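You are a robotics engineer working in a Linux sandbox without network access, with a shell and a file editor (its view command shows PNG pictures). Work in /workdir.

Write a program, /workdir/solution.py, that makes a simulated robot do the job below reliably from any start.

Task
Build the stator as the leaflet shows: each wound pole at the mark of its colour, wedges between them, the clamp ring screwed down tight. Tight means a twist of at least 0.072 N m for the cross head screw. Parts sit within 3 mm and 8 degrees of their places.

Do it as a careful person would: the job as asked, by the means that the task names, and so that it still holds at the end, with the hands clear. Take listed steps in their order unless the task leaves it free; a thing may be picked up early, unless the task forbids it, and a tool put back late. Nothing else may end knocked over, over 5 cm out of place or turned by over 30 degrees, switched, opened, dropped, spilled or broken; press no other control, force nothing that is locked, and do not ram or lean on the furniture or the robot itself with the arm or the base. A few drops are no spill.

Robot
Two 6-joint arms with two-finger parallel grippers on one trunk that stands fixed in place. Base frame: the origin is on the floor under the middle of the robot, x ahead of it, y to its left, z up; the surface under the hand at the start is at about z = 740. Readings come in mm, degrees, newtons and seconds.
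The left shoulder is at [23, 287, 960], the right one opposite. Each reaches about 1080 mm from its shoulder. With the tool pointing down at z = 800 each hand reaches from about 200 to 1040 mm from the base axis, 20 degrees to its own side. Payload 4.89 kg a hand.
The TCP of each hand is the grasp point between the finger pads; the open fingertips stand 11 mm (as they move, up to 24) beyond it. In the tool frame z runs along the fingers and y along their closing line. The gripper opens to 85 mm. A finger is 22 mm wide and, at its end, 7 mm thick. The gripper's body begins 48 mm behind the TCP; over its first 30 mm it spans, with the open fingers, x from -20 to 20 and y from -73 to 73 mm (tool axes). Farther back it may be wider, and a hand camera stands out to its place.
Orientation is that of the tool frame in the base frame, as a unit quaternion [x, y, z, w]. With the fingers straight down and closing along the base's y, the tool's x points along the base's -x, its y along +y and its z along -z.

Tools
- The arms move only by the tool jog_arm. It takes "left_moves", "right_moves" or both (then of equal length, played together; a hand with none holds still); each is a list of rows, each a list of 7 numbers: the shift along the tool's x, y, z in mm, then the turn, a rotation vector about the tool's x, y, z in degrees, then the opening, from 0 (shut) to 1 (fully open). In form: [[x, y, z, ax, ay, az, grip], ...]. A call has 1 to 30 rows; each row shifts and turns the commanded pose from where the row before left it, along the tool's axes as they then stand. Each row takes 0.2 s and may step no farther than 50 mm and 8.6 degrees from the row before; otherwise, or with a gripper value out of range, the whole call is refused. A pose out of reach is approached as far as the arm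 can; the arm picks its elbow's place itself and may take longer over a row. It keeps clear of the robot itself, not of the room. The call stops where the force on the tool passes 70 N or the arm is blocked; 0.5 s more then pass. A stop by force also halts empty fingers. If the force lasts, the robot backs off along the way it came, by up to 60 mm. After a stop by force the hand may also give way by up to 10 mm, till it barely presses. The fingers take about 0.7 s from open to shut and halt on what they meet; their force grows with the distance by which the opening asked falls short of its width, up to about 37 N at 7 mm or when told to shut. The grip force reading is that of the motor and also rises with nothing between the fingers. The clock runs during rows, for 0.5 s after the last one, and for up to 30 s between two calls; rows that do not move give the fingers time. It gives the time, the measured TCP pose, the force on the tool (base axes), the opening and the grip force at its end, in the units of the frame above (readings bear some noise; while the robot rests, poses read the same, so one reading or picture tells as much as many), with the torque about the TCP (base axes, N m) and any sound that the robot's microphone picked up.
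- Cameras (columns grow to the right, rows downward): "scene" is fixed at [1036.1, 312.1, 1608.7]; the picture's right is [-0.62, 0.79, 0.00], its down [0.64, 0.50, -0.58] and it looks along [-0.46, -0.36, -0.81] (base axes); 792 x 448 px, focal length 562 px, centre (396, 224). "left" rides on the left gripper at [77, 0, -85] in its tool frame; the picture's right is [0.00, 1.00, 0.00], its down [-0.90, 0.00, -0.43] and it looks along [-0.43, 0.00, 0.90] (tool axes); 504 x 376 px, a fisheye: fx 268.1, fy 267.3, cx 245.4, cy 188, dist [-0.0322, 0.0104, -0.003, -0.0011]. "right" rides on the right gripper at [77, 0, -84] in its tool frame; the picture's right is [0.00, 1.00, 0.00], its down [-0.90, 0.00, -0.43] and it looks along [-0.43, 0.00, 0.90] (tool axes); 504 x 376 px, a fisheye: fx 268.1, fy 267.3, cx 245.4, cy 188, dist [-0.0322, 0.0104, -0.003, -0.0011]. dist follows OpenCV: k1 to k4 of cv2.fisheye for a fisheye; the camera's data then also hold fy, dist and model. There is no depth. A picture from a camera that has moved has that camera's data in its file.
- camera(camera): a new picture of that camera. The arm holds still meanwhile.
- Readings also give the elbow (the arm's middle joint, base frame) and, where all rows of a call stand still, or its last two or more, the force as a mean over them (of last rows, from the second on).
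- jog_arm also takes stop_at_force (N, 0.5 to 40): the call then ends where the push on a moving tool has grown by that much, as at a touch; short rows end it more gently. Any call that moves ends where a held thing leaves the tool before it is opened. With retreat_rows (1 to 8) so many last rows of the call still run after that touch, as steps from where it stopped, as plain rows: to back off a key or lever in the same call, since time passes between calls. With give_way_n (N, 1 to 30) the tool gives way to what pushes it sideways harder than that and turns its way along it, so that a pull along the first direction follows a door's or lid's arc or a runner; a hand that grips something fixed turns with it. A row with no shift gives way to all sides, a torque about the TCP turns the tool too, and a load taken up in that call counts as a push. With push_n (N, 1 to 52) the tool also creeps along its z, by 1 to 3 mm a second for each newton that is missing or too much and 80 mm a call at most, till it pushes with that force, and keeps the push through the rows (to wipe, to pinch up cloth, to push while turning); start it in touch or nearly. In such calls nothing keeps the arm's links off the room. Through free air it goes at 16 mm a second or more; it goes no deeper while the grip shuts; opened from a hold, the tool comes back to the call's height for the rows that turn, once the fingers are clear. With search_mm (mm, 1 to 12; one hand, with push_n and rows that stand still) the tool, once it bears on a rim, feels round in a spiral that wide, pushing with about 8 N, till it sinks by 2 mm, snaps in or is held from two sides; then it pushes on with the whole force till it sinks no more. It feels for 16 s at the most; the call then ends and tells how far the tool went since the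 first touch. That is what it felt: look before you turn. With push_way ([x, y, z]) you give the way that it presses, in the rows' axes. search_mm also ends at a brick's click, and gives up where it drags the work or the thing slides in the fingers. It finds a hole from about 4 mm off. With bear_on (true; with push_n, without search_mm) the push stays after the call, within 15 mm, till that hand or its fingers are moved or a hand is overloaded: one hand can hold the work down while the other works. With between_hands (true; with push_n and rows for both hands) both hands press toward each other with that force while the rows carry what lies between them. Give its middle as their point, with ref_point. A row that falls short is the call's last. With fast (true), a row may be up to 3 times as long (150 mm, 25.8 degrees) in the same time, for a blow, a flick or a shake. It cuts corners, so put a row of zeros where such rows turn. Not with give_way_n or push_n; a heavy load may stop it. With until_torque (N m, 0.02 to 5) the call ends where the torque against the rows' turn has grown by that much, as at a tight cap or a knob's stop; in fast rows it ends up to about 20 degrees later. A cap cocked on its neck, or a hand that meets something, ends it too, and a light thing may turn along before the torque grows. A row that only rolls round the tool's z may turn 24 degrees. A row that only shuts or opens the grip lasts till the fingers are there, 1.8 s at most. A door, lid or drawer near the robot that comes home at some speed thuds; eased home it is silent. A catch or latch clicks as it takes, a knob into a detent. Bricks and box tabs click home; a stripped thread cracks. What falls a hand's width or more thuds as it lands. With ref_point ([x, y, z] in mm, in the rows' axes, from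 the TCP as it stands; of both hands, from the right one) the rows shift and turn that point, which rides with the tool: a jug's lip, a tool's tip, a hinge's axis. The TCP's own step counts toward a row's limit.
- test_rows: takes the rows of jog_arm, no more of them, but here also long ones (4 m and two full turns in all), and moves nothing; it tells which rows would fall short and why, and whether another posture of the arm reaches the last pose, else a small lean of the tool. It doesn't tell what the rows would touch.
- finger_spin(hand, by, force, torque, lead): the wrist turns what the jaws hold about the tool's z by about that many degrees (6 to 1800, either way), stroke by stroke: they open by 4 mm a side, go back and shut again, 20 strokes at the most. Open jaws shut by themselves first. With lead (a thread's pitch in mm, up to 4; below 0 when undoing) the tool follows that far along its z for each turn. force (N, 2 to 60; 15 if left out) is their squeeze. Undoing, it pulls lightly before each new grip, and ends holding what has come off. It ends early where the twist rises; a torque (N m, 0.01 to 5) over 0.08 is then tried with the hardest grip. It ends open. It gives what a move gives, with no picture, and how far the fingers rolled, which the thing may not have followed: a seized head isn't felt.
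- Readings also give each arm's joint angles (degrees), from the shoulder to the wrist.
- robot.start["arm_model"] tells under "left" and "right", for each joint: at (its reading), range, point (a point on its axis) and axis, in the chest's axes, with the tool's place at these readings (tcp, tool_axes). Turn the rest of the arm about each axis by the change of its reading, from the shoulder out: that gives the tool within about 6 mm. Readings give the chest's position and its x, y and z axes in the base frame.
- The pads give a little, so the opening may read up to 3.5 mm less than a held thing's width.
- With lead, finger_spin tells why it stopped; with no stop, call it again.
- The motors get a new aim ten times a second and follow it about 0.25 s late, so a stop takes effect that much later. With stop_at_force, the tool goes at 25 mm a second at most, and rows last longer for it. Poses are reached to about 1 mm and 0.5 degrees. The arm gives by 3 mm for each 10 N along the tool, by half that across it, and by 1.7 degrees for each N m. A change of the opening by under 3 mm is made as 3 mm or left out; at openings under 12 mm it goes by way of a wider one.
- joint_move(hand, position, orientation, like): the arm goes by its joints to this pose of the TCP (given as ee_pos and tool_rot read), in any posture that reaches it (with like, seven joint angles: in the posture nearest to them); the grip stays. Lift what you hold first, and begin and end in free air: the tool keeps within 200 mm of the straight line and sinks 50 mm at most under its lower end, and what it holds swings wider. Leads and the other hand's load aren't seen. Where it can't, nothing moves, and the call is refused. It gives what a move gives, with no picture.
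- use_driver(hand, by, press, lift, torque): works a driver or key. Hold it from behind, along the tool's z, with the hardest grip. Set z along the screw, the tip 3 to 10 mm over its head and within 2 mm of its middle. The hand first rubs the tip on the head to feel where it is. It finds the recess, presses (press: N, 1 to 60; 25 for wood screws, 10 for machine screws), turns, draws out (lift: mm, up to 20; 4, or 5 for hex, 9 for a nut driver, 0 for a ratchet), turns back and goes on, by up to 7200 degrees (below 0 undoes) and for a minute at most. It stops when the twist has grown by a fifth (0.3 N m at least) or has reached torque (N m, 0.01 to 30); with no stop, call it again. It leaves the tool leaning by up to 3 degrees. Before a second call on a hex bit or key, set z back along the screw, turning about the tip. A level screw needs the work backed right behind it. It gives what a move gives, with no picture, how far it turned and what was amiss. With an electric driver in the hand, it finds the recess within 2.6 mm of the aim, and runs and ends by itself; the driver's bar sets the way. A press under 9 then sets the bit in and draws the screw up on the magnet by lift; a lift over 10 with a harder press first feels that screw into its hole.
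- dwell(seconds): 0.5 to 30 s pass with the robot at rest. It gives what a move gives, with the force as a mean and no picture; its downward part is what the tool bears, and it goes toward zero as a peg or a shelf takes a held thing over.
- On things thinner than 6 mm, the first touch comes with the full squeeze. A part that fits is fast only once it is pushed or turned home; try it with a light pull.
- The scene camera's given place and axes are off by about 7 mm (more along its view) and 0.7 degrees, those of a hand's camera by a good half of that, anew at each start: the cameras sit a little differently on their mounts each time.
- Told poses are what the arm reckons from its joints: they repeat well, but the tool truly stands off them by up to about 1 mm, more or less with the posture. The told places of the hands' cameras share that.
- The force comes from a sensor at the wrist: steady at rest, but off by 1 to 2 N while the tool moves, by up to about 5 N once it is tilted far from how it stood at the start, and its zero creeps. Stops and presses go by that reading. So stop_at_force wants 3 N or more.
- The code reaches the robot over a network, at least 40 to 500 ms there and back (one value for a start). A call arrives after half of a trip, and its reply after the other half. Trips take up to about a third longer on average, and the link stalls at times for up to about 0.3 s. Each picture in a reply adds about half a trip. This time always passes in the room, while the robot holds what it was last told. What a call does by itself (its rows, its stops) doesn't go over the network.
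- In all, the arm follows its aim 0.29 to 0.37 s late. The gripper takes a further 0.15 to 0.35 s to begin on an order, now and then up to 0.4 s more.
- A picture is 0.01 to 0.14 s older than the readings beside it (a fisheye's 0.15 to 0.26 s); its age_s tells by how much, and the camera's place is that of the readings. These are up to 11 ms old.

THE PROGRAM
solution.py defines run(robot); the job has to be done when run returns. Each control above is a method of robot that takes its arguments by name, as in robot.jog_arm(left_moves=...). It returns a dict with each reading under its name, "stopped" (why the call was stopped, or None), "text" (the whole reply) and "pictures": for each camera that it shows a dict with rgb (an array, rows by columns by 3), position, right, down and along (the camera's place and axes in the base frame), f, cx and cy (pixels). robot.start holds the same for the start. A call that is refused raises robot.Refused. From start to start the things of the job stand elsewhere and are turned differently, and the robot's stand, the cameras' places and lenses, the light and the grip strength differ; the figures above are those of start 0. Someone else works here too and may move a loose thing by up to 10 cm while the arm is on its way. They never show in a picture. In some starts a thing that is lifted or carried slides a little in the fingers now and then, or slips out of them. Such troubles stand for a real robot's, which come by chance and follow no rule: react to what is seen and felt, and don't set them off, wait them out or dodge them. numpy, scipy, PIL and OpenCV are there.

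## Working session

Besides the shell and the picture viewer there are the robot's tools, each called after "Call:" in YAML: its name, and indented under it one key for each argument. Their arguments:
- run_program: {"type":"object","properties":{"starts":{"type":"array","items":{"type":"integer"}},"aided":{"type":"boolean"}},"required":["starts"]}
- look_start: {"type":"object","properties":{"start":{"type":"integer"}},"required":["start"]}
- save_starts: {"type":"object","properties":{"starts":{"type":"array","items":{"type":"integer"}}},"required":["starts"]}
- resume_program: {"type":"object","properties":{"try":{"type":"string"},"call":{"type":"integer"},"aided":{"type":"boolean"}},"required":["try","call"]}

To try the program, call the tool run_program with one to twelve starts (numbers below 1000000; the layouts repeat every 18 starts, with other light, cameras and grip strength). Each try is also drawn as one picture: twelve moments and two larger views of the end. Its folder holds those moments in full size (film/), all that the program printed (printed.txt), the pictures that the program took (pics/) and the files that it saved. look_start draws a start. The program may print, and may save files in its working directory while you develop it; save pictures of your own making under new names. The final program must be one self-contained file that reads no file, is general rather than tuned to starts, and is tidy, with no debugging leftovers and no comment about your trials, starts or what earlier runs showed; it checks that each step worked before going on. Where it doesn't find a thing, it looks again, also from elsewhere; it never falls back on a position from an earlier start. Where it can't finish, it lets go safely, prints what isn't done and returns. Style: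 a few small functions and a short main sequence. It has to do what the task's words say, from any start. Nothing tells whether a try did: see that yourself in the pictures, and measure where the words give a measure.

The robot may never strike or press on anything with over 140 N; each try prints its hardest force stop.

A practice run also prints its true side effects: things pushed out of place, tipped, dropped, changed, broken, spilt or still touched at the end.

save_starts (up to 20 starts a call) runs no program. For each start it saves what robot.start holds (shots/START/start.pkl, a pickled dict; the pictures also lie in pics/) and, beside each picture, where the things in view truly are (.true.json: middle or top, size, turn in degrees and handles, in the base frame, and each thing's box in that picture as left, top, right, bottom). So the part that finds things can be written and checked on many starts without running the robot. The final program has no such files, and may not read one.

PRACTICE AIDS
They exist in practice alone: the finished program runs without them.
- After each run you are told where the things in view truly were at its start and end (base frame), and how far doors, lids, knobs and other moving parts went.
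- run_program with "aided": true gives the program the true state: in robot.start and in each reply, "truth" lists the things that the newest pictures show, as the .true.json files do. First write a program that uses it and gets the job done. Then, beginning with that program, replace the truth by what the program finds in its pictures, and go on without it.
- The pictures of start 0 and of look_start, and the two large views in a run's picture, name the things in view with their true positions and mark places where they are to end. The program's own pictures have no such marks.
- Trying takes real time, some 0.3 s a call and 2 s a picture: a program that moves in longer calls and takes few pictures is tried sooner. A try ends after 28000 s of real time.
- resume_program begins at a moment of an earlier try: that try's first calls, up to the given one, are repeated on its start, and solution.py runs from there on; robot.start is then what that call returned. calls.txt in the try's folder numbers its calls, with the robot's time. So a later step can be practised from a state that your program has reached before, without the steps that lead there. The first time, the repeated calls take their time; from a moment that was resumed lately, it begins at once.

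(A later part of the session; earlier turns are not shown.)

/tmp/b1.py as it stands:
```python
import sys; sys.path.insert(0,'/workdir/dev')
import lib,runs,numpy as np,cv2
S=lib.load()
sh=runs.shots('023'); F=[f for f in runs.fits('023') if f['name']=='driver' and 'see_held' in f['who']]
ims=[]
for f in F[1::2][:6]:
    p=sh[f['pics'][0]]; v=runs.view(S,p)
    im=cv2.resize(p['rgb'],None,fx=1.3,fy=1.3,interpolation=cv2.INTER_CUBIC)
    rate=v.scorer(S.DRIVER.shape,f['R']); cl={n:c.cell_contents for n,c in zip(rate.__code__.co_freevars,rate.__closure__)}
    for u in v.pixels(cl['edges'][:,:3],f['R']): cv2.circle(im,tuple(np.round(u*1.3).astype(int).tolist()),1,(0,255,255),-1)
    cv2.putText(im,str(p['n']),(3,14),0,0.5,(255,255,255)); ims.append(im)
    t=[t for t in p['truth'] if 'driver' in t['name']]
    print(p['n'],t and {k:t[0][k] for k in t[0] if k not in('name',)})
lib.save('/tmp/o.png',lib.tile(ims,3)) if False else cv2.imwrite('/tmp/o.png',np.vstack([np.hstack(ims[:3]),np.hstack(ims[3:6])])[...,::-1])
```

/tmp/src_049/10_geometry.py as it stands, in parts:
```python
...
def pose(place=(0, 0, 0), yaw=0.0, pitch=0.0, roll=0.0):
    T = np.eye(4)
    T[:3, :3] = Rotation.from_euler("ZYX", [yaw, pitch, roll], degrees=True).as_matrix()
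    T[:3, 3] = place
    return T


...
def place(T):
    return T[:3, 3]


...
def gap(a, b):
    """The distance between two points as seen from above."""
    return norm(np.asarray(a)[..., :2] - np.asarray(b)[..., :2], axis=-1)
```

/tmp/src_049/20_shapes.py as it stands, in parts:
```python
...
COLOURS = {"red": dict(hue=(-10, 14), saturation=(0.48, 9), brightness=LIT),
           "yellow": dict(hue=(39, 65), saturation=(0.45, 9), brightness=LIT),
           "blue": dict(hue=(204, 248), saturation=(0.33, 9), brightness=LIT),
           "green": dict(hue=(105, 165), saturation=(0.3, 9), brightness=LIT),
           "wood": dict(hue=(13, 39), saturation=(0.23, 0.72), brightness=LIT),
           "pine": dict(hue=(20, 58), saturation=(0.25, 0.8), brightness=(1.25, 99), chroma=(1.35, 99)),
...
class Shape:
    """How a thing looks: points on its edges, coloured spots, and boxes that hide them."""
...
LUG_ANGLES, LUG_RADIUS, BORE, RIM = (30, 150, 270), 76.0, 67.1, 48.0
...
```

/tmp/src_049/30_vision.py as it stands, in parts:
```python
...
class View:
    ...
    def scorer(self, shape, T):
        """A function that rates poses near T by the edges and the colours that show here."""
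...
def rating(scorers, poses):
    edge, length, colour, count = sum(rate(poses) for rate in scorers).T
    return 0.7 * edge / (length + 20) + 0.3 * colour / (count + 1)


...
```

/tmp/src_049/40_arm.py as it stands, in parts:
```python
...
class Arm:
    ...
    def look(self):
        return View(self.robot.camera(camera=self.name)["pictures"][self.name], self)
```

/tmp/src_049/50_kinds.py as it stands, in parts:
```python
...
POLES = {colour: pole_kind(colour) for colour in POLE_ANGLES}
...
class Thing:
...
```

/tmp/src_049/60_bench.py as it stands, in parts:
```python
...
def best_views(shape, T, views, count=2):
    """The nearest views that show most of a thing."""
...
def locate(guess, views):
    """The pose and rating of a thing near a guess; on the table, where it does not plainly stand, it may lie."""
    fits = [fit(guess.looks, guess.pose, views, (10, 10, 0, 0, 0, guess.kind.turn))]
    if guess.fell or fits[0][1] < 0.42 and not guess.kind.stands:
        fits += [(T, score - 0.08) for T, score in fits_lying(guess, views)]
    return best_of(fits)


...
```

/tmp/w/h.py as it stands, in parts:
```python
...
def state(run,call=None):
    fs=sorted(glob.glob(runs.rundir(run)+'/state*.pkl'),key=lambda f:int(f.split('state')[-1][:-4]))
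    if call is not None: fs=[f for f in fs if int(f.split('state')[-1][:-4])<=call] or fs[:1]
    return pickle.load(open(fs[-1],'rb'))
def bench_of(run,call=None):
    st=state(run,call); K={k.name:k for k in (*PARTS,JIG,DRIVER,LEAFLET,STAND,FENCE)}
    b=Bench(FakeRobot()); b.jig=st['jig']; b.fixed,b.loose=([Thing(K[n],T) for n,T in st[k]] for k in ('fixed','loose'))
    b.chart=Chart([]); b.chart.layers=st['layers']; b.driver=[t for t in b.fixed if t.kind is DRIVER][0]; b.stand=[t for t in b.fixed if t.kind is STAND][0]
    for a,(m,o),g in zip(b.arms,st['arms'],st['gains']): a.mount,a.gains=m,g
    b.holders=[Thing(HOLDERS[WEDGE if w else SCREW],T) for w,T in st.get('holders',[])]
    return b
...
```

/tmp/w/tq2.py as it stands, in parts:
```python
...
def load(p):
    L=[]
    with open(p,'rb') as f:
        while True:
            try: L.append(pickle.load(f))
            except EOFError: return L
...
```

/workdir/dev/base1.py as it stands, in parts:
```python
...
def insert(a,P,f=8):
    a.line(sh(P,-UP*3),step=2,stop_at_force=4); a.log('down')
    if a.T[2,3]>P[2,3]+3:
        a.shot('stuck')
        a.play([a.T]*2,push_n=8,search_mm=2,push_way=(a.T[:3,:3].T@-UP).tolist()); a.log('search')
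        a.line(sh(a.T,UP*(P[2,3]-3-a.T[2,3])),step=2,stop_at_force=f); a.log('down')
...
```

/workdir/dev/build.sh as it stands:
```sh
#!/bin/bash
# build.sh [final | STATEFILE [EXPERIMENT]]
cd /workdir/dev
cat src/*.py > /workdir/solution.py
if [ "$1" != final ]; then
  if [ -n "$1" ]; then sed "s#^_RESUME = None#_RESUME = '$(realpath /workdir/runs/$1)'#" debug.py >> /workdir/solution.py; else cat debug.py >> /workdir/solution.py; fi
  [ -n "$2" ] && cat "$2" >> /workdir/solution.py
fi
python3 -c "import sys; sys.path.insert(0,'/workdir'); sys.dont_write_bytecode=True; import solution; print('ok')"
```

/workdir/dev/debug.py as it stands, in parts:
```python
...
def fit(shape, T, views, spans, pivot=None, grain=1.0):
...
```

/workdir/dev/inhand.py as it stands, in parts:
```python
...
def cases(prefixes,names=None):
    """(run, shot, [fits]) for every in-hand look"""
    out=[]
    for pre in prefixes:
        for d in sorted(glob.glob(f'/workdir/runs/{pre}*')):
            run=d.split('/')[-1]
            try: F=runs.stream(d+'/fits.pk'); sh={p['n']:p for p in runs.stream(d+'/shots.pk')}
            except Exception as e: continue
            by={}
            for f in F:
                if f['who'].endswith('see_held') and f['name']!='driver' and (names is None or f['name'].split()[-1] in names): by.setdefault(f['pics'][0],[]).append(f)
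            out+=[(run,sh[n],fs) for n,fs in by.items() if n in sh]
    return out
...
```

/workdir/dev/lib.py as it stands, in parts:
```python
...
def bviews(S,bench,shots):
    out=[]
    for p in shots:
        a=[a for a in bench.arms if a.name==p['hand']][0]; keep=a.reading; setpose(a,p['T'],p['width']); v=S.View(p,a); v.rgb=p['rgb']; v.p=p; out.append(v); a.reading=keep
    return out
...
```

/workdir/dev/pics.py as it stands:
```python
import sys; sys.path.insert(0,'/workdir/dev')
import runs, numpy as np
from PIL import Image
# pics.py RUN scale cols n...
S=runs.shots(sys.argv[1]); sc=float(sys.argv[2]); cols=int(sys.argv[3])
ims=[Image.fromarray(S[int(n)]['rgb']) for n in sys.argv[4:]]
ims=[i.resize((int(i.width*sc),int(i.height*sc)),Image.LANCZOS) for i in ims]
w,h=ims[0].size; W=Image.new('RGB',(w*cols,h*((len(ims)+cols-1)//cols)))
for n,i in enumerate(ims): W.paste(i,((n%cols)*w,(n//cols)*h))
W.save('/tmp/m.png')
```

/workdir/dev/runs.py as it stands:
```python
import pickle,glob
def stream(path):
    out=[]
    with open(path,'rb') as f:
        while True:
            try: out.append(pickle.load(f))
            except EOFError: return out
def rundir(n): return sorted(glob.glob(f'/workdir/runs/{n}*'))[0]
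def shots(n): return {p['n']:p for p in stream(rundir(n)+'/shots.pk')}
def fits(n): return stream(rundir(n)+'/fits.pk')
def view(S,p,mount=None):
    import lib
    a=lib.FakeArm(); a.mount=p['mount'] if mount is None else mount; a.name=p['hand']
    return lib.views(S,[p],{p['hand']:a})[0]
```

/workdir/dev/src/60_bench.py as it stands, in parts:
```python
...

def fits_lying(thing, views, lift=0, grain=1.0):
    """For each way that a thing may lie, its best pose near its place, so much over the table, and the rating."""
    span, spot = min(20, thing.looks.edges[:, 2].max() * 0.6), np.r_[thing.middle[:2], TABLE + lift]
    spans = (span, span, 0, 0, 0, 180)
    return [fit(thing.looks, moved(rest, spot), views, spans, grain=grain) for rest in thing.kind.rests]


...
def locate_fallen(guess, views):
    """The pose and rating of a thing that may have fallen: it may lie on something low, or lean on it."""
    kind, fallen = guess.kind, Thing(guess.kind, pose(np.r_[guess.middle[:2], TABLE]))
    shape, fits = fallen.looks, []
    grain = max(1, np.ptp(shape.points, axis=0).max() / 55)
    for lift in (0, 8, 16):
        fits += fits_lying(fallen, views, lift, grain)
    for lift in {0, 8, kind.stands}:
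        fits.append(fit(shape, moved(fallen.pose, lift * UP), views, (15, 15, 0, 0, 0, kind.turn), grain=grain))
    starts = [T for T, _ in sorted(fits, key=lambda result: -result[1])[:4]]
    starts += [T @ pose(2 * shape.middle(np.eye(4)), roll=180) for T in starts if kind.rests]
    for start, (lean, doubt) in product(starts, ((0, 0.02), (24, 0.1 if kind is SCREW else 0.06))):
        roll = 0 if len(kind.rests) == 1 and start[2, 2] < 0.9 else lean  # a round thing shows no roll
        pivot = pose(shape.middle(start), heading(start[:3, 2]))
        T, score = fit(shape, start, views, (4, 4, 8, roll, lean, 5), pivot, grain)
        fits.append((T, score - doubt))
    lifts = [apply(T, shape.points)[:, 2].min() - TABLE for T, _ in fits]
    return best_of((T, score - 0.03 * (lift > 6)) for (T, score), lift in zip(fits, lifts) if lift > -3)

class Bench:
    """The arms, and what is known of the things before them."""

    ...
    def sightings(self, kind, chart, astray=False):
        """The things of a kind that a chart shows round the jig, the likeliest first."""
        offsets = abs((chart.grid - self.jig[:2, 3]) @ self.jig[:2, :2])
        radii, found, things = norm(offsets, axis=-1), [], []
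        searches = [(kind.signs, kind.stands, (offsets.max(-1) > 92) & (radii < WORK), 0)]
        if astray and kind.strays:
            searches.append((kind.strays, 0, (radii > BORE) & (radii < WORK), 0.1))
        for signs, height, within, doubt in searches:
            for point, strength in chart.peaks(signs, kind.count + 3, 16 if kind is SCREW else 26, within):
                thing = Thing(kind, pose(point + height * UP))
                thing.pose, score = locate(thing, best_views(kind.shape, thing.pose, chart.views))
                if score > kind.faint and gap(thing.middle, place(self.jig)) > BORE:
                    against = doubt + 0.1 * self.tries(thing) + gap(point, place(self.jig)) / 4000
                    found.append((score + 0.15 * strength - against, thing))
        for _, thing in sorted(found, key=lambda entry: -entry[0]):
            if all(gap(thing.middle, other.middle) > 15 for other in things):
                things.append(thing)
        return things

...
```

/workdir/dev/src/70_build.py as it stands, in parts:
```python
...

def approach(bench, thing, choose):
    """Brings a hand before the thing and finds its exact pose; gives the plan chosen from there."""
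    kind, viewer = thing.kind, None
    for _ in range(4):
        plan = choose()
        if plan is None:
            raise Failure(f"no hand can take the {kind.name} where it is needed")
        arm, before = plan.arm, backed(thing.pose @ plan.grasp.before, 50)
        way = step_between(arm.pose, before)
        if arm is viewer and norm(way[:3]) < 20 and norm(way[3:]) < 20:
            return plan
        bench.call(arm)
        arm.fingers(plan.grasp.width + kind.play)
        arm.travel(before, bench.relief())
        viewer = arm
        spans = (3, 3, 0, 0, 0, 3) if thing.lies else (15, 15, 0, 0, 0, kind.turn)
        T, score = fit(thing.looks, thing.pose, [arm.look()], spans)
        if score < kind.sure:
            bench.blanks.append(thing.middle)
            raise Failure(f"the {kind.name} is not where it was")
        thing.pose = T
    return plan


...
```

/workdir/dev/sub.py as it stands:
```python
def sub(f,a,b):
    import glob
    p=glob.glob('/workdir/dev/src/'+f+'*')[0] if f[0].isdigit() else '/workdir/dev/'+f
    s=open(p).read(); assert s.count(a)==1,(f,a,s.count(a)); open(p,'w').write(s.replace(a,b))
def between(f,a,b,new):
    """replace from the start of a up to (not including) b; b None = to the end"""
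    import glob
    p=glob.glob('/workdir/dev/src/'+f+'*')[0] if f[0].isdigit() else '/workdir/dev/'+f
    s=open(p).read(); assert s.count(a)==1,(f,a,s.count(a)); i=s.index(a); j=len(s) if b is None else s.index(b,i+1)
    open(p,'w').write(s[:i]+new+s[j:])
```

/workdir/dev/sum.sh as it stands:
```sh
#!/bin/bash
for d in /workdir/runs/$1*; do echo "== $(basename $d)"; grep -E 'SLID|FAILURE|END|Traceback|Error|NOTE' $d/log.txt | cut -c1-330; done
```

```bash
cd /workdir; cat /tmp/w/h.py; cat /tmp/w/b1.py; python3 dev/pics.py 051_start7201 1.0 3 17 18 19 20 25 26
```

```text
import sys,glob,pickle,time; sys.path.insert(0,'/workdir/dev')
from lib import *
S=load(); from sol_lib import *
import runs
def state(run,call=None):
    fs=sorted(glob.glob(runs.rundir(run)+'/state*.pkl'),key=lambda f:int(f.split('state')[-1][:-4]))
    if call is not None: fs=[f for f in fs if int(f.split('state')[-1][:-4])<=call] or fs[:1]
    return pickle.load(open(fs[-1],'rb'))
def bench_of(run,call=None):
    st=state(run,call); K={k.name:k for k in (*PARTS,JIG,DRIVER,LEAFLET,STAND,FENCE)}
    b=Bench(FakeRobot()); b.jig=st['jig']; b.fixed,b.loose=([Thing(K[n],T) for n,T in st[k]] for k in ('fixed','loose'))
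    b.chart=Chart([]); b.chart.layers=st['layers']; b.driver=[t for t in b.fixed if t.kind is DRIVER][0]; b.stand=[t for t in b.fixed if t.kind is STAND][0]
    for a,(m,o),g in zip(b.arms,st['arms'],st['gains']): a.mount,a.gains=m,g
    b.holders=[Thing(HOLDERS[WEDGE if w else SCREW],T) for w,T in st.get('holders',[])]
    return b
def getviews(run,b,ns,cache={}):
    if run not in cache: cache.clear(); cache[run]=runs.shots(run)
    return bviews(S,b,[cache[run][n] for n in ns])
def boxmid(shape,T): return apply(T,(shape.points.min(0)+shape.points.max(0))/2)
def tiltof(T): return round(float(np.degrees(np.arccos(np.clip(T[2,2],-1,1)))),1)
def headof(T): return round(float(np.degrees(np.arctan2(T[1,2],T[0,2]))),1)
# benchmark of locate_fallen on recorded examinations
from h import *
import re,sol_lib
seen=set()
for run in sys.argv[1:]:
    b=bench_of(run); SH=runs.shots(run)
    for l in open(runs.rundir(run)+'/log.txt'):
        m=re.search(r'FALLEN (.*) pics (\[.*?\]) guess (\[.*?\]) ([\d.]+) (\[.*?\])',l)
        if not m or float(m[4])<0.3: continue
        kind=next(k for k in (*PARTS,DRIVER) if k.name==m[1]); ns=eval(m[2]); g=np.array(eval(m[3])); key=(run,m[1],tuple((np.array(eval(m[5]))[:2]//25).tolist()))
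        if key in seen: continue
        seen.add(key); V=bviews(S,b,[SH[n] for n in ns])
        tr=[t for n in ns for t in SH[n]['truth'] or [] if kind.name.split()[-1] in t['name'] and gap(t['centre'],g)<30 and 'cross scr' not in t['name'] or kind is DRIVER and 'driver' in t['name']]
        got={}
        def best_of(r,f=S.best_of):
            if sys._getframe(1).f_code.co_name=='locate_fallen': got.update(sys._getframe(1).f_locals)
            return f(r)
        keep=sol_lib.best_of; sol_lib.best_of=best_of
        t0=time.time(); T,s=locate_fallen(Thing(kind,pose(np.r_[g[:2],TABLE])),V); sol_lib.best_of=keep
        A=got['fits']; k=len(got['starts'])*2; L=keep(A[:-k]); Z=keep(A[-k::2]); F=keep(A[-k+1::2]); t=min(tr,key=lambda t:gap(t['centre'],boxmid(kind.shape,T)),default=None)
        d=lambda T:f"{(boxmid(kind.shape,T)-(t['centre'] if t else 0)).round(0).astype(int).tolist()} t{tiltof(T):.0f}"
        print(run[-4:],ns[0],kind.name,t and (t['centre'],t['tilt']),f'| L {L[1]:.2f}',d(L[0]),f'| Z {Z[1]:.2f}',d(Z[0]),f'| F {F[1]:.2f}',d(F[0]),'->','L' if T is L[0] else 'Z' if T is Z[0] else 'F' if T is F[0] else d(T),f'{time.time()-t0:.0f}s',flush=True)
```

View /tmp/m.png

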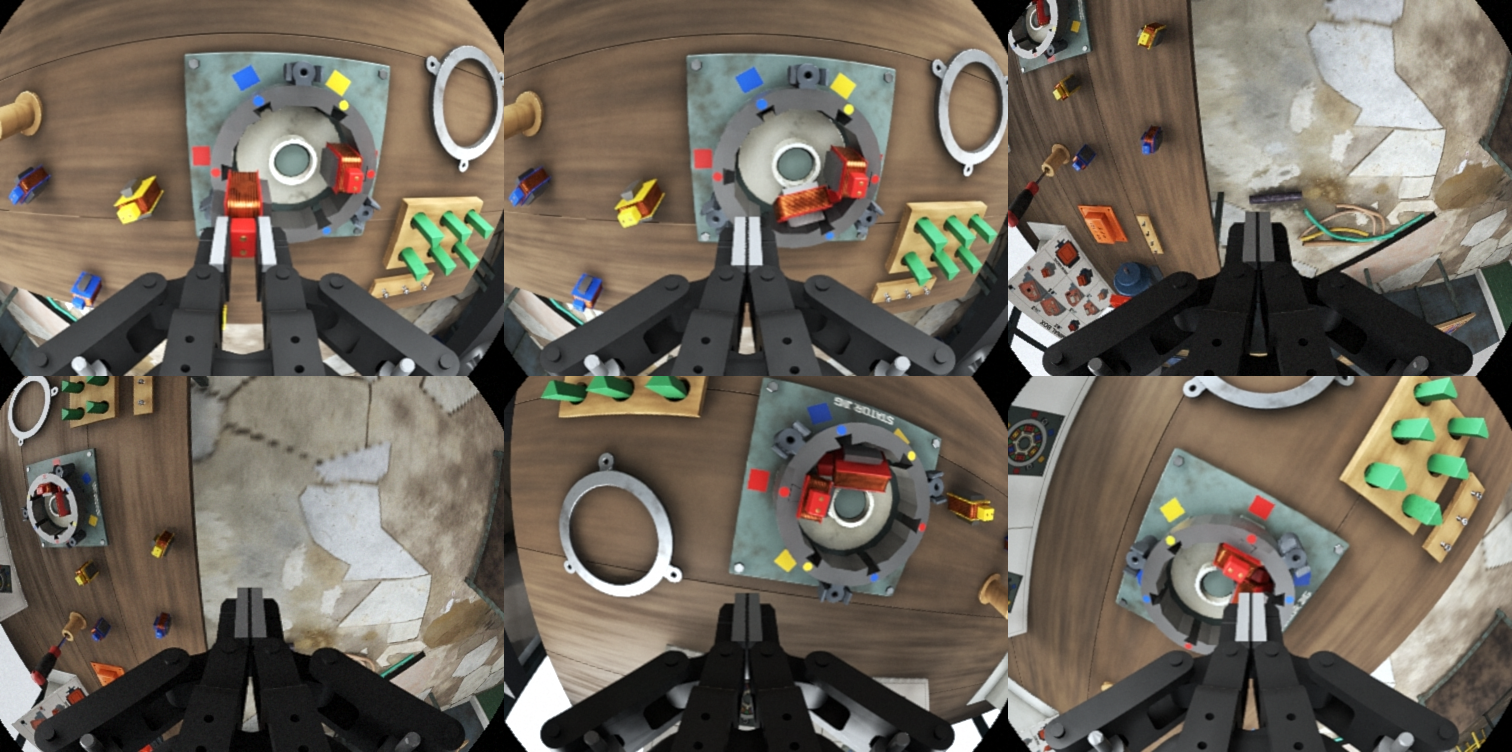

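```bash
cd /workdir; cat > /tmp/w/c1.py <<'E'
from h import *
import re
def loadpk(p):
    L=[]
    with open(p,'rb') as f:
        while True:
            try: L.append(pickle.load(f))
            except EOFError: return L
def tint(colour,T,views):
    sh=POLES[colour].shape; s=Shape(1); s.boxes=sh.boxes; s.spots=sh.spots[sh.spots[:,6]==list(COLOURS).index(colour)]
    r=sum(v.scorer(s,T)(T[None]) for v in views)[0]
    return r[2]/(r[3]+1)
for run in sys.argv[1:]:
    b=bench_of(run); SH=runs.shots(run); out=[]; n=0
    for f in loadpk(runs.rundir(run)+'/fits.pk'):
        if 'pole' in f['name'] and 'approach' in f['who'] and f['s']>0.3:
            V=bviews(S,b,[SH[k] for k in f['pics']]); c=f['name'].split()[0]
            out.append(f"{c[0]}{tint(c,f['R'],V):.2f}/{max(tint(o,f['R'],V) for o in POLES if o!=c):.2f}")
    print(run,'near',' '.join(out))
    V=bviews(S,b,[SH[k] for k in range(6)]); out=[]
    for nm,T in state(run,40)['loose']:
        if 'pole' in nm:
            c=nm.split()[0]; W=best_views(POLES[c].shape,T,V)
            out.append(f"{c[0]}{tint(c,T,W):.2f}/{max(tint(o,T,W) for o in POLES if o!=c):.2f}")
    print(run,'far ',' '.join(out),flush=True)
E
cd /tmp/w; OMP_NUM_THREADS=1 timeout 550 python3 c1.py 051_start7201 051_start7200 051_start7202 049_start6000 049_start6004 049_start6007 049_start6008 049_start6009 045_start5000 045_start5010 045_start5012 045_start5013 044_start4037 043_start3033 043_start3002
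```

```text
051_start7201 near r0.89/0.00 r0.88/0.00 r0.05/0.59 r0.01/0.59 r0.03/0.63 r0.00/0.35 y0.65/0.00 y0.44/0.00
051_start7201 far  r0.95/0.00 r0.76/0.00 y0.55/0.00 y0.53/0.00 b0.44/0.03 b0.44/0.06
051_start7200 near r0.84/0.00 r0.90/0.00 y0.32/0.00 y0.36/0.00 b0.52/0.03 b0.48/0.03
051_start7200 far  r0.91/0.00 r0.87/0.00 y0.41/0.00 y0.33/0.00 b0.53/0.02 b0.56/0.04
051_start7202 near r0.89/0.00 r0.91/0.00 y0.42/0.00 y0.35/0.00 b0.50/0.03 b0.51/0.02
051_start7202 far  r0.88/0.00 r0.92/0.00 y0.50/0.00 y0.39/0.00 b0.52/0.01 b0.39/0.01
049_start6000 near r0.87/0.00 r0.84/0.00 y0.62/0.00 y0.24/0.00 b0.44/0.00 b0.53/0.03 b0.54/0.03 b0.47/0.02
049_start6000 far  r0.79/0.00 r0.69/0.00 y0.36/0.00 y0.33/0.00 b0.29/0.02 b0.30/0.03
049_start6004 near r0.92/0.00 r0.82/0.00 y0.55/0.00 y0.50/0.00 y0.46/0.00 y0.49/0.00 y0.55/0.00 y0.70/0.01 y0.61/0.00 b0.42/0.01 b0.52/0.01
049_start6004 far  r0.93/0.00 r0.84/0.00 y0.47/0.00 y0.46/0.00 b0.50/0.02 b0.50/0.03
049_start6007 near r0.91/0.00 r0.88/0.00 y0.51/0.00 y0.37/0.00 b0.46/0.02 b0.54/0.06 b0.40/0.01 b0.45/0.02
049_start6007 far  r0.98/0.00 r0.83/0.00 y0.47/0.00 y0.39/0.00 b0.43/0.04 b0.53/0.07
049_start6008 near r0.95/0.00 r0.92/0.00 y0.47/0.00 y0.52/0.00 b0.54/0.03 b0.52/0.13 b0.39/0.01
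049_start6008 far  r0.91/0.00 r0.78/0.00 y0.30/0.01 y0.33/0.00 b0.37/0.07 b0.41/0.08
049_start6009 near r0.87/0.00 r0.85/0.00 y0.37/0.00 y0.69/0.00 b0.48/0.00 b0.56/0.02 b0.42/0.02
049_start6009 far  r0.91/0.00 r0.89/0.00 y0.37/0.00 y0.37/0.00 b0.51/0.05 b0.58/0.08
045_start5000 near r0.96/0.00 r0.93/0.00 y0.37/0.00 y0.42/0.00 b0.53/0.02 b0.72/0.03 b0.73/0.04 b0.37/0.02
045_start5000 far  r0.94/0.00 r0.92/0.00 y0.31/0.00 y0.33/0.00 b0.42/0.04 b0.42/0.03
045_start5010 near r0.93/0.00 r0.92/0.00 y0.36/0.00 y0.64/0.00 y0.56/0.00 b0.60/0.01 b0.61/0.01 b0.42/0.02
045_start5010 far  r0.81/0.00 r0.81/0.00 y0.36/0.00 y0.35/0.00 b0.33/0.01 b0.39/0.05
045_start5012 near r0.86/0.00 r0.87/0.00 y0.48/0.00 y0.32/0.00 y0.57/0.00 b0.56/0.03 b0.23/0.03
045_start5012 far  r0.81/0.00 r0.81/0.00 y0.28/0.00 y0.30/0.00 b0.35/0.10 b0.42/0.15
045_start5013 near r0.89/0.00 r0.90/0.00 y0.62/0.00 y0.63/0.00 b0.59/0.00 b0.43/0.02
045_start5013 far  r0.87/0.00 r0.80/0.00 y0.36/0.00 y0.41/0.00 b0.32/0.07 b0.29/0.06
044_start4037 near r0.90/0.00 r0.88/0.00 r0.91/0.00 r0.91/0.00 r0.93/0.00 y0.44/0.00 y0.53/0.00 y0.42/0.00 b0.52/0.01 b0.54/0.02 b0.54/0.01 b0.56/0.01
044_start4037 far  r0.92/0.00 r0.81/0.00 y0.34/0.00 y0.33/0.00 b0.45/0.04 b0.39/0.03
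043_start3033 near r0.91/0.00 r0.88/0.00 r0.61/0.00 r0.56/0.00 r0.78/0.00 r0.96/0.00 r0.51/0.00 r0.97/0.00 r0.97/0.00 r0.87/0.00 y0.43/0.00 y0.45/0.00 b0.43/0.03 b0.52/0.01 b0.50/0.02
043_start3033 far  r0.88/0.00 r0.92/0.00 y0.33/0.00 y0.29/0.00 b0.54/0.01 b0.46/0.01
043_start3002 near r0.94/0.00 r0.91/0.00 y0.30/0.00 y0.58/0.00 y0.27/0.00 b0.54/0.01 b0.43/0.00 b0.52/0.12 b0.46/0.02 b0.52/0.10 b0.41/0.04 b0.54/0.08 b0.47/0.01
043_start3002 far  r0.96/0.00 r0.64/0.00 y0.25/0.00 y0.26/0.00 b0.45/0.06 b0.43/0.05
```

```bash
cd /workdir; cat > /tmp/w/e2.py <<'E'
import sys; sys.path.insert(0,'/workdir/dev')
from sub import sub, between
sub('60', '''def fits_lying(''', '''def mistaken(thing, views):
    """Whether a pole looks more like one of another colour."""
    def likeness(kind):
        return rating([view.scorer(kind.shape, thing.pose) for view in views], thing.pose[None])[0]

    return thing.kind in POLES.values() and max(POLES.values(), key=likeness) is not thing.kind


def fits_lying(''')
sub('60', '''                thing.pose, score = locate(thing, best_views(kind.shape, thing.pose, chart.views))
                if score > kind.faint and gap(thing.middle, place(self.jig)) > BORE:''',
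'''                views = best_views(kind.shape, thing.pose, chart.views)
                thing.pose, score = locate(thing, views)
                if score > kind.faint and gap(thing.middle, place(self.jig)) > BORE and not mistaken(thing, views):''')
sub('60', '''if lift > -3)

class Bench''', '''if lift > -3)


class Bench''')
sub('70', '''        viewer = arm
        spans = (3, 3, 0, 0, 0, 3) if thing.lies else (15, 15, 0, 0, 0, kind.turn)
        T, score = fit(thing.looks, thing.pose, [arm.look()], spans)
        if score < kind.sure:
''', '''        viewer, views = arm, [arm.look()]
        spans = (3, 3, 0, 0, 0, 3) if thing.lies else (15, 15, 0, 0, 0, kind.turn)
        T, score = fit(thing.looks, thing.pose, views, spans)
        if score < kind.sure or mistaken(Thing(kind, T), views):
''')
E
python3 /tmp/w/e2.py; dev/build.sh
```

```text
ok
```

Call:
run_program:
  starts: [7205,7206,7208,7213,7214,7215]
  aided: true

```text
start 7205: the program ran to its end; ended at 2270 s after 1083 calls; force stops 0; side effects: none; picture: runs/052_start7205/film.png
truly, at the start (base frame, mm): insulating disc middle [881.0, -196.0, 749.0], turned -129.0 degrees; red wound pole middle [840.0, -71.0, 768.0], turned -74.0 degrees; yellow wound pole middle [918.0, -78.0, 768.0], turned -109.0 degrees; blue wound pole middle [1020.0, -71.0, 768.0], turned -93.0 degrees; red wound pole middle [790.0, 53.0, 768.0], turned -5.0 degrees; yellow wound pole middle [905.0, 65.0, 768.0], turned -83.0 degrees; blue wound pole middle [981.0, 22.0, 768.0], turned -100.0 degrees; slot wedge middle [550.0, 5.0, 771.0], turned -90.0 degrees; slot wedge middle [500.0, 5.0, 771.0], turned -90.0 degrees; slot wedge middle [450.0, 5.0, 771.0], turned -90.0 degrees; slot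 wedge middle [550.0, -45.0, 771.0], turned -90.0 degrees; slot wedge middle [500.0, -45.0, 771.0], turned -90.0 degrees; slot wedge middle [450.0, -45.0, 771.0], turned -90.0 degrees; clamp ring middle [501.0, -207.0, 745.0], turned -120.0 degrees; cross head screw middle [556.0, 75.0, 753.0], turned 180.0 degrees; cross head screw middle [520.0, 75.0, 753.0], turned 180.0 degrees
truly, at the end (base frame, mm): insulating disc middle [709.0, -115.0, 757.0], turned -127.0 degrees; red wound pole middle [668.0, -115.0, 778.0], turned -180.0 degrees; yellow wound pole middle [689.0, -151.0, 778.0], turned -120.0 degrees; blue wound pole middle [689.0, -79.0, 778.0], turned 119.0 degrees; red wound pole middle [752.0, -115.0, 778.0], turned 1.0 degrees; yellow wound pole middle [732.0, -78.0, 778.0], turned 60.0 degrees; blue wound pole middle [731.0, -152.0, 778.0], turned -60.0 degrees; slot wedge middle [672.0, -93.0, 777.0], turned 151.0 degrees; slot wedge middle [672.0, -137.0, 777.0], turned -150.0 degrees; slot wedge middle [710.0, -71.0, 777.0], turned 90.0 degrees; slot wedge middle [748.0, -93.0, 777.0], turned 32.0 degrees; slot wedge middle [710.0, -159.0, 777.0], turned -90.0 degrees; slot wedge middle [748.0, -137.0, 777.0], turned -30.0 degrees; clamp ring middle [710.0, -124.0, 793.0], turned 180.0 degrees
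Looking again: the disc is not where it was.
Looking again: the driver slipped out of the fingers.
The stator is built and its screws are tight.

start 7206: the program ran to its end; ended at 3309 s after 1571 calls; force stops 0; side effects: st driver on the floor; picture: runs/052_start7206/film.png
truly, at the start (base frame, mm): insulating disc middle [926.0, 73.0, 749.0], turned 135.0 degrees; red wound pole middle [703.0, -10.0, 768.0], turned 17.0 degrees; yellow wound pole middle [802.0, 149.0, 768.0], turned -11.0 degrees; blue wound pole middle [824.0, 250.0, 768.0], turned -1.0 degrees; red wound pole middle [792.0, 59.0, 768.0], turned 5.0 degrees; yellow wound pole middle [733.0, 68.0, 768.0], turned 56.0 degrees; blue wound pole middle [738.0, 219.0, 768.0], turned 7.0 degrees; slot wedge middle [744.0, -250.0, 771.0], turned 0.0 degrees; slot wedge middle [744.0, -300.0, 771.0], turned 0.0 degrees; slot wedge middle [744.0, -350.0, 771.0], turned 0.0 degrees; slot wedge middle [794.0, -250.0, 771.0], turned 0.0 degrees; slot wedge middle [794.0, -300.0, 771.0], turned 0.0 degrees; slot wedge middle [794.0, -350.0, 771.0], turned 0.0 degrees; clamp ring middle [942.0, -299.0, 745.0], turned -24.0 degrees; cross head screw middle [675.0, -244.0, 753.0], turned -90.0 degrees; cross head screw middle [675.0, -280.0, 753.0], turned -90.0 degrees
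truly, at the end (base frame, mm): insulating disc middle [865.0, -90.0, 757.0], turned 135.0 degrees; red wound pole middle [865.0, -48.0, 778.0], turned 90.0 degrees; yellow wound pole middle [829.0, -69.0, 778.0], turned 150.0 degrees; blue wound pole middle [828.0, -112.0, 778.0], turned -150.0 degrees; red wound pole middle [865.0, -132.0, 778.0], turned -90.0 degrees; yellow wound pole middle [901.0, -111.0, 778.0], turned -30.0 degrees; blue wound pole middle [901.0, -69.0, 778.0], turned 30.0 degrees; slot wedge middle [887.0, -128.0, 777.0], turned -61.0 degrees; slot wedge middle [909.0, -91.0, 777.0], turned 1.0 degrees; slot wedge middle [887.0, -52.0, 777.0], turned 60.0 degrees; slot wedge middle [843.0, -128.0, 777.0], turned -121.0 degrees; slot wedge middle [821.0, -91.0, 777.0], turned 179.0 degrees; slot wedge middle [843.0, -53.0, 777.0], turned 120.0 degrees; clamp ring middle [860.0, -83.0, 793.0], turned 30.0 degrees; cross head screw middle [827.0, -25.0, 789.0], turned -149.0 degrees; cross head screw middle [827.0, -156.0, 789.0], turned -142.0 degrees
Looking again: the left arm has no clear way.
Looking again: the left arm has no clear way.
Looking again: the left arm has no clear way.
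Looking again: the left arm has no clear way.
Looking again: the left arm has no clear way.
Looking again: the left arm has no clear way.
Looking again: the left arm has no clear way.
Looking again: the left arm has no clear way.
Looking again: the left arm has no clear way.
Looking again: the left arm has no clear way.
Looking again: the left arm has no clear way.
Looking again: the left arm has no clear way.
Looking again: the left arm has no clear way.
Looking again: the left arm has no clear way.
Looking again: the left arm has no clear way.
Looking again: the left arm has no clear way.
Looking again: the left arm has no clear way.
Looking again: the driver slipped out of the fingers.
Looking again: the driver is not where it was.
Looking again: the driver is not where it was.
Looking again: the driver is not where it was.
Looking again: the driver is not where it was.
Looking again: the driver is not where it was.
Looking again: the driver is not where it was.
Stopped, as too many tries failed. Not done: screw (1 to tighten).

start 7208: the program ran to its end; ended at 3067 s after 1722 calls; force stops 0; side effects: none; picture: runs/052_start7208/film.png
truly, at the start (base frame, mm): insulating disc middle [920.0, 73.0, 749.0], turned -99.0 degrees; red wound pole middle [811.0, 82.0, 768.0], turned 4.0 degrees; yellow wound pole middle [828.0, 157.0, 768.0], turned -175.0 degrees; blue wound pole middle [867.0, 252.0, 768.0], turned -95.0 degrees; red wound pole middle [727.0, -57.0, 768.0], turned 20.0 degrees; yellow wound pole middle [765.0, 149.0, 768.0], turned 42.0 degrees; blue wound pole middle [660.0, 103.0, 768.0], turned 81.0 degrees; slot wedge middle [744.0, -250.0, 771.0], turned 0.0 degrees; slot wedge middle [744.0, -300.0, 771.0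], turned 0.0 degrees; slot wedge middle [744.0, -350.0, 771.0], turned 0.0 degrees; slot wedge middle [794.0, -250.0, 771.0], turned 0.0 degrees; slot wedge middle [794.0, -300.0, 771.0], turned 0.0 degrees; slot wedge middle [794.0, -350.0, 771.0], turned 0.0 degrees; clamp ring middle [919.0, -361.0, 745.0], turned 170.0 degrees; cross head screw middle [675.0, -244.0, 753.0], turned -90.0 degrees; cross head screw middle [675.0, -280.0, 753.0], turned -90.0 degrees
truly, at the end (base frame, mm): insulating disc middle [865.0, -90.0, 757.0], turned -97.0 degrees; red wound pole middle [865.0, -133.0, 778.0], turned -90.0 degrees; yellow wound pole middle [828.0, -69.0, 778.0], turned 149.0 degrees; blue wound pole middle [829.0, -112.0, 778.0], turned -150.0 degrees; red wound pole middle [865.0, -48.0, 778.0], turned 89.0 degrees; yellow wound pole middle [901.0, -111.0, 778.0], turned -30.0 degrees; blue wound pole middle [902.0, -69.0, 778.0], turned 30.0 degrees; slot wedge middle [888.0, -128.0, 777.0], turned -60.0 degrees; slot wedge middle [909.0, -90.0, 777.0], turned -1.0 degrees; slot wedge middle [887.0, -53.0, 777.0], turned 59.0 degrees; slot wedge middle [843.0, -128.0, 777.0], turned -120.0 degrees; slot wedge middle [842.0, -52.0, 777.0], turned 121.0 degrees; slot wedge middle [821.0, -91.0, 777.0], turned 179.0 degrees; clamp ring middle [860.0, -98.0, 793.0], turned 150.0 degrees; cross head screw middle [827.0, -25.0, 789.0], turned -119.0 degrees; cross head screw middle [941.0, -90.0, 794.0], turned -59.0 degrees
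Looking again: the left arm has no clear way.
Looking again: the left arm has no clear way.
Looking again: the left arm has no clear way.
Looking again: the left arm has no clear way.
Looking again: the left arm has no clear way.
Looking again: the left arm has no clear way.
Looking again: the left arm has no clear way.
Looking again: the left arm has no clear way.
Looking again: the left arm has no clear way.
Looking again: the left arm has no clear way.
Looking again: the left arm has no clear way.
Looking again: the left arm has no clear way.
Looking again: the left arm has no clear way.
Looking again: the left arm has no clear way.
Looking again: the left arm has no clear way.
Looking again: the left arm has no clear way.
Looking again: the left arm has no clear way.
Looking again: the left arm has no clear way.
Looking again: the left arm has no clear way.
Looking again: the left arm has no clear way.
Looking again: the left arm has no clear way.
Looking again: the left arm has no clear way.
Looking again: the left arm has no clear way.
Looking again: the left arm has no clear way.
Stopped, as too many tries failed. Not done: screw (1 to tighten).

start 7213: the program ran to its end; ended at 2064 s after 990 calls; force stops 0; side effects: none; picture: runs/052_start7213/film.png
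truly, at the start (base frame, mm): insulating disc middle [837.0, -196.0, 749.0], turned -156.0 degrees; red wound pole middle [701.0, 44.0, 768.0], turned -85.0 degrees; yellow wound pole middle [810.0, -72.0, 768.0], turned -97.0 degrees; blue wound pole middle [942.0, -73.0, 768.0], turned -70.0 degrees; red wound pole middle [693.0, 98.0, 768.0], turned -78.0 degrees; yellow wound pole middle [885.0, -78.0, 768.0], turned -79.0 degrees; blue wound pole middle [861.0, -7.0, 768.0], turned -130.0 degrees; slot wedge middle [500.0, 6.0, 771.0], turned -90.0 degrees; slot wedge middle [450.0, 6.0, 771.0], turned -90.0 degrees; slot wedge middle [400.0, 6.0, 771.0], turned -90.0 degrees; slot wedge middle [500.0, -44.0, 771.0], turned -90.0 degrees; slot wedge middle [450.0, -44.0, 771.0], turned -90.0 degrees; slot wedge middle [400.0, -44.0, 771.0], turned -90.0 degrees; clamp ring middle [456.0, -197.0, 745.0], turned -110.0 degrees; cross head screw middle [506.0, 75.0, 753.0], turned -180.0 degrees; cross head screw middle [470.0, 75.0, 753.0], turned -180.0 degrees
truly, at the end (base frame, mm): insulating disc middle [660.0, -115.0, 757.0], turned -156.0 degrees; red wound pole middle [618.0, -114.0, 778.0], turned -180.0 degrees; yellow wound pole middle [639.0, -151.0, 778.0], turned -120.0 degrees; blue wound pole middle [681.0, -151.0, 778.0], turned -60.0 degrees; red wound pole middle [701.0, -115.0, 778.0], turned -1.0 degrees; yellow wound pole middle [681.0, -79.0, 778.0], turned 60.0 degrees; blue wound pole middle [639.0, -78.0, 778.0], turned 120.0 degrees; slot wedge middle [622.0, -137.0, 777.0], turned -150.0 degrees; slot wedge middle [698.0, -92.0, 777.0], turned 30.0 degrees; slot wedge middle [622.0, -92.0, 777.0], turned 150.0 degrees; slot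 wedge middle [661.0, -159.0, 777.0], turned -90.0 degrees; slot wedge middle [698.0, -137.0, 777.0], turned -30.0 degrees; slot wedge middle [659.0, -70.0, 777.0], turned 90.0 degrees; clamp ring middle [668.0, -110.0, 793.0], turned -60.0 degrees; cross head screw middle [660.0, -191.0, 789.0], turned 92.0 degrees; cross head screw middle [726.0, -77.0, 789.0], turned 79.0 degrees
The stator is built and its screws are tight.

start 7214: the program ran to its end; ended at 2100 s after 984 calls; force stops 0; side effects: none; picture: runs/052_start7214/film.png
truly, at the start (base frame, mm): insulating disc middle [905.0, -214.0, 749.0], turned 87.0 degrees; red wound pole middle [792.0, -36.0, 768.0], turned -102.0 degrees; yellow wound pole middle [854.0, 13.0, 768.0], turned -101.0 degrees; blue wound pole middle [1051.0, -140.0, 768.0], turned -76.0 degrees; red wound pole middle [741.0, 55.0, 768.0], turned -94.0 degrees; yellow wound pole middle [861.0, -77.0, 768.0], turned -119.0 degrees; blue wound pole middle [995.0, 29.0, 768.0], turned -112.0 degrees; slot wedge middle [550.0, -45.0, 771.0], turned -90.0 degrees; slot wedge middle [500.0, -45.0, 771.0], turned -90.0 degrees; slot wedge middle [450.0, -45.0, 771.0], turned -90.0 degrees; slot wedge middle [550.0, -95.0, 771.0], turned -90.0 degrees; slot wedge middle [500.0, -95.0, 771.0], turned -90.0 degrees; slot wedge middle [450.0, -95.0, 771.0], turned -90.0 degrees; clamp ring middle [502.0, -243.0, 745.0], turned -128.0 degrees; cross head screw middle [556.0, 25.0, 753.0], turned 180.0 degrees; cross head screw middle [520.0, 25.0, 753.0], turned 180.0 degrees
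truly, at the end (base frame, mm): insulating disc middle [710.0, -165.0, 757.0], turned 87.0 degrees; red wound pole middle [668.0, -165.0, 778.0], turned 180.0 degrees; yellow wound pole middle [689.0, -201.0, 778.0], turned -120.0 degrees; blue wound pole middle [689.0, -128.0, 778.0], turned 120.0 degrees; red wound pole middle [752.0, -165.0, 778.0], turned 1.0 degrees; yellow wound pole middle [731.0, -129.0, 778.0], turned 60.0 degrees; blue wound pole middle [731.0, -201.0, 778.0], turned -59.0 degrees; slot wedge middle [748.0, -143.0, 777.0], turned 29.0 degrees; slot wedge middle [711.0, -209.0, 777.0], turned -90.0 degrees; slot wedge middle [672.0, -186.0, 777.0], turned -149.0 degrees; slot wedge middle [748.0, -187.0, 777.0], turned -31.0 degrees; slot wedge middle [672.0, -143.0, 777.0], turned 150.0 degrees; slot wedge middle [711.0, -121.0, 777.0], turned 90.0 degrees; clamp ring middle [710.0, -174.0, 793.0], turned 180.0 degrees; cross head screw middle [644.0, -127.0, 789.0], turned 89.0 degrees
Looking again: the yellow pole is not where it was.
The stator is built and its screws are tight.

start 7215: the program ran to its end; ended at 1864 s after 962 calls; force stops 0; side effects: none; picture: runs/052_start7215/film.png
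truly, at the start (base frame, mm): insulating disc middle [833.0, -225.0, 749.0], turned 164.0 degrees; red wound pole middle [817.0, -115.0, 768.0], turned -18.0 degrees; yellow wound pole middle [873.0, -123.0, 768.0], turned -105.0 degrees; blue wound pole middle [949.0, -128.0, 768.0], turned -137.0 degrees; red wound pole middle [806.0, -33.0, 768.0], turned -67.0 degrees; yellow wound pole middle [844.0, 37.0, 768.0], turned -20.0 degrees; blue wound pole middle [994.0, -58.0, 768.0], turned -92.0 degrees; slot wedge middle [500.0, -44.0, 771.0], turned -90.0 degrees; slot wedge middle [450.0, -44.0, 771.0], turned -90.0 degrees; slot wedge middle [400.0, -44.0, 771.0], turned -90.0 degrees; slot wedge middle [500.0, -94.0, 771.0], turned -90.0 degrees; slot wedge middle [450.0, -94.0, 771.0], turned -90.0 degrees; slot wedge middle [400.0, -94.0, 771.0], turned -90.0 degrees; clamp ring middle [452.0, -231.0, 745.0], turned -161.0 degrees; cross head screw middle [506.0, 25.0, 753.0], turned -180.0 degrees; cross head screw middle [470.0, 25.0, 753.0], turned -180.0 degrees
truly, at the end (base frame, mm): insulating disc middle [660.0, -165.0, 757.0], turned 165.0 degrees; red wound pole middle [703.0, -165.0, 778.0], turned 0.0 degrees; yellow wound pole middle [639.0, -201.0, 778.0], turned -120.0 degrees; blue wound pole middle [681.0, -202.0, 778.0], turned -60.0 degrees; red wound pole middle [618.0, -165.0, 778.0], turned -180.0 degrees; yellow wound pole middle [681.0, -128.0, 778.0], turned 60.0 degrees; blue wound pole middle [639.0, -128.0, 778.0], turned 120.0 degrees; slot wedge middle [622.0, -187.0, 777.0], turned -149.0 degrees; slot wedge middle [621.0, -143.0, 777.0], turned 150.0 degrees; slot wedge middle [698.0, -143.0, 777.0], turned 30.0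 degrees; slot wedge middle [660.0, -209.0, 777.0], turned -90.0 degrees; slot wedge middle [698.0, -187.0, 777.0], turned -30.0 degrees; slot wedge middle [660.0, -120.0, 777.0], turned 90.0 degrees; clamp ring middle [660.0, -174.0, 793.0], turned 180.0 degrees; cross head screw middle [660.0, -241.0, 789.0], turned 109.0 degrees; cross head screw middle [594.0, -127.0, 789.0], turned 76.0 degrees
Looking again: the red pole is not where it was.
The stator is built and its screws are tight.
```

```bash
cd /workdir; dev/sum.sh 052 | uniq -f3 | cut -c1-260 | head -80; awk -F'[[ ]' '$2>=900' runs/052_start7208/log.txt | grep -B12 -m1 'no clear way' | cut -c1-200
```

```text
== 052_start7205
[39 108s] FAILURE the disc is not where it was
[209 473s] SLID blue pole travel/jog tool [2.3, -0.4, 1.3] base [-0.7, -0.4, -2.6] tilt 0 -> 1 at [421.0, -117.0, 796.0] w 11.9
[703 1458s] FAILURE the driver slipped out of the fingers
[1083 2270s] END 316 MB
== 052_start7206
[221 518s] SLID wedge travel/jog tool [0.2, 0.1, 3.0] base [-0.1, 0.2, -3.0] tilt 0 -> 0 at [842.0, -126.0, 845.0] w 14.0
[222 518s] NOTE seen slid wedge [-0.3, -0.2, -2.3, -0.3, -0.0, -0.0]
[266 609s] NOTE seen slid wedge [-0.8, -2.3, -3.4, 1.5, 0.0, 0.0]
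[894 1889s] FAILURE the left arm has no clear way
[1463 3079s] FAILURE the driver slipped out of the fingers
[1480 3114s] FAILURE the driver is not where it was
[1570 3304s] FAILURE too many tries failed
[1571 3309s] END 306 MB
== 052_start7208
[925 1636s] FAILURE the left arm has no clear way
[1717 3053s] FAILURE too many tries failed
[1722 3067s] END 323 MB
== 052_start7213
[311 663s] NOTE seen slid wedge [-0.2, 1.7, -5.8, -2.3, -0.0, -0.0]
[990 2064s] END 325 MB
== 052_start7214
[103 236s] FAILURE the yellow pole is not where it was
[161 401s] NOTE seen slid yellow pole [4.5, 0.2, 2.3, -0.0, -2.0, 0.0]
[984 2100s] END 317 MB
== 052_start7215
[61 137s] FAILURE the red pole is not where it was
[962 1864s] END 305 MB
[917 1627s]   mv turn_screw/jog l 2 {'push_n': 10, 'until_torque': np.float64(0.46)} [820.1, -154.8, 984.5] F [1.1, 1.0, 6.7] Mz -0.04 w 29.5  
[918 1628s]   mv turn_screw/jog l 2 {'push_n': 10, 'until_torque': np.float64(0.45)} [820.9, -154.4, 984.7] F [1.1, 0.9, 9.1] Mz -0.02 w 29.5  
[919 1629s]   mv turn_screw/jog l 2 {'push_n': 10, 'until_torque': np.float64(0.53)} [821.6, -153.8, 984.7] F [2.4, 0.8, 9.2] Mz -0.04 w 29.5  
[920 1630s]   mv turn_screw/jog l 2 {'push_n': 10, 'until_torque': np.float64(0.45)} [822.4, -154.0, 983.9] F [1.4, 0.9, 8.2] Mz 0.02 w 29.5  
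[921 1632s]   mv turn_screw/jog l 2 {'push_n': 10, 'until_torque': np.float64(0.45)} [822.8, -152.7, 983.8] F [1.3, 0.1, 7.4] Mz 0.36 w 29.5  
[922 1633s]   mv turn_screw/jog l 1  [822.5, -152.4, 983.8] F [1.0, 0.9, 8.1] Mz -0.04 w 29.5  
[922 1633s] STROKE tip [1.4, 0.1, -6.3] -> [-0.4, 0.2, -6.9] held (-141.0, [780.0, 798.0], [3.3, 0.2])
[923 1634s]   mv swing_back/jog l 1  [822.8, -152.5, 1000.8] F [1.1, -0.6, -0.4] Mz -0.05 w 29.5  
[924 1636s]   mv swing_back/jog l 9  [819.7, -156.8, 1003.7] F [1.1, -0.4, -0.6] Mz 0.01 w 29.5  
[925 1636s] FIT see_held/see_held driver pic [109] 0.43->0.66 d [0.2, -0.3, -0.3, 1.1, -0.1, -0.0] at [824.6, -153.2, 815.7] 18 
[925 1636s] FIT see_held/see_held driver pic [109] 0.62->0.66 d [0.3, 0.0, -0.3, 0.0, -0.1, 0.0] at [824.7, -153.2, 815.7] 18 
[925 1636s] TIP [125.0, 3.6, 140.5] axis [1.4, -0.4] pad [0.9, 0.9, 183.7]
[925 1636s] FAILURE the left arm has no clear way
```

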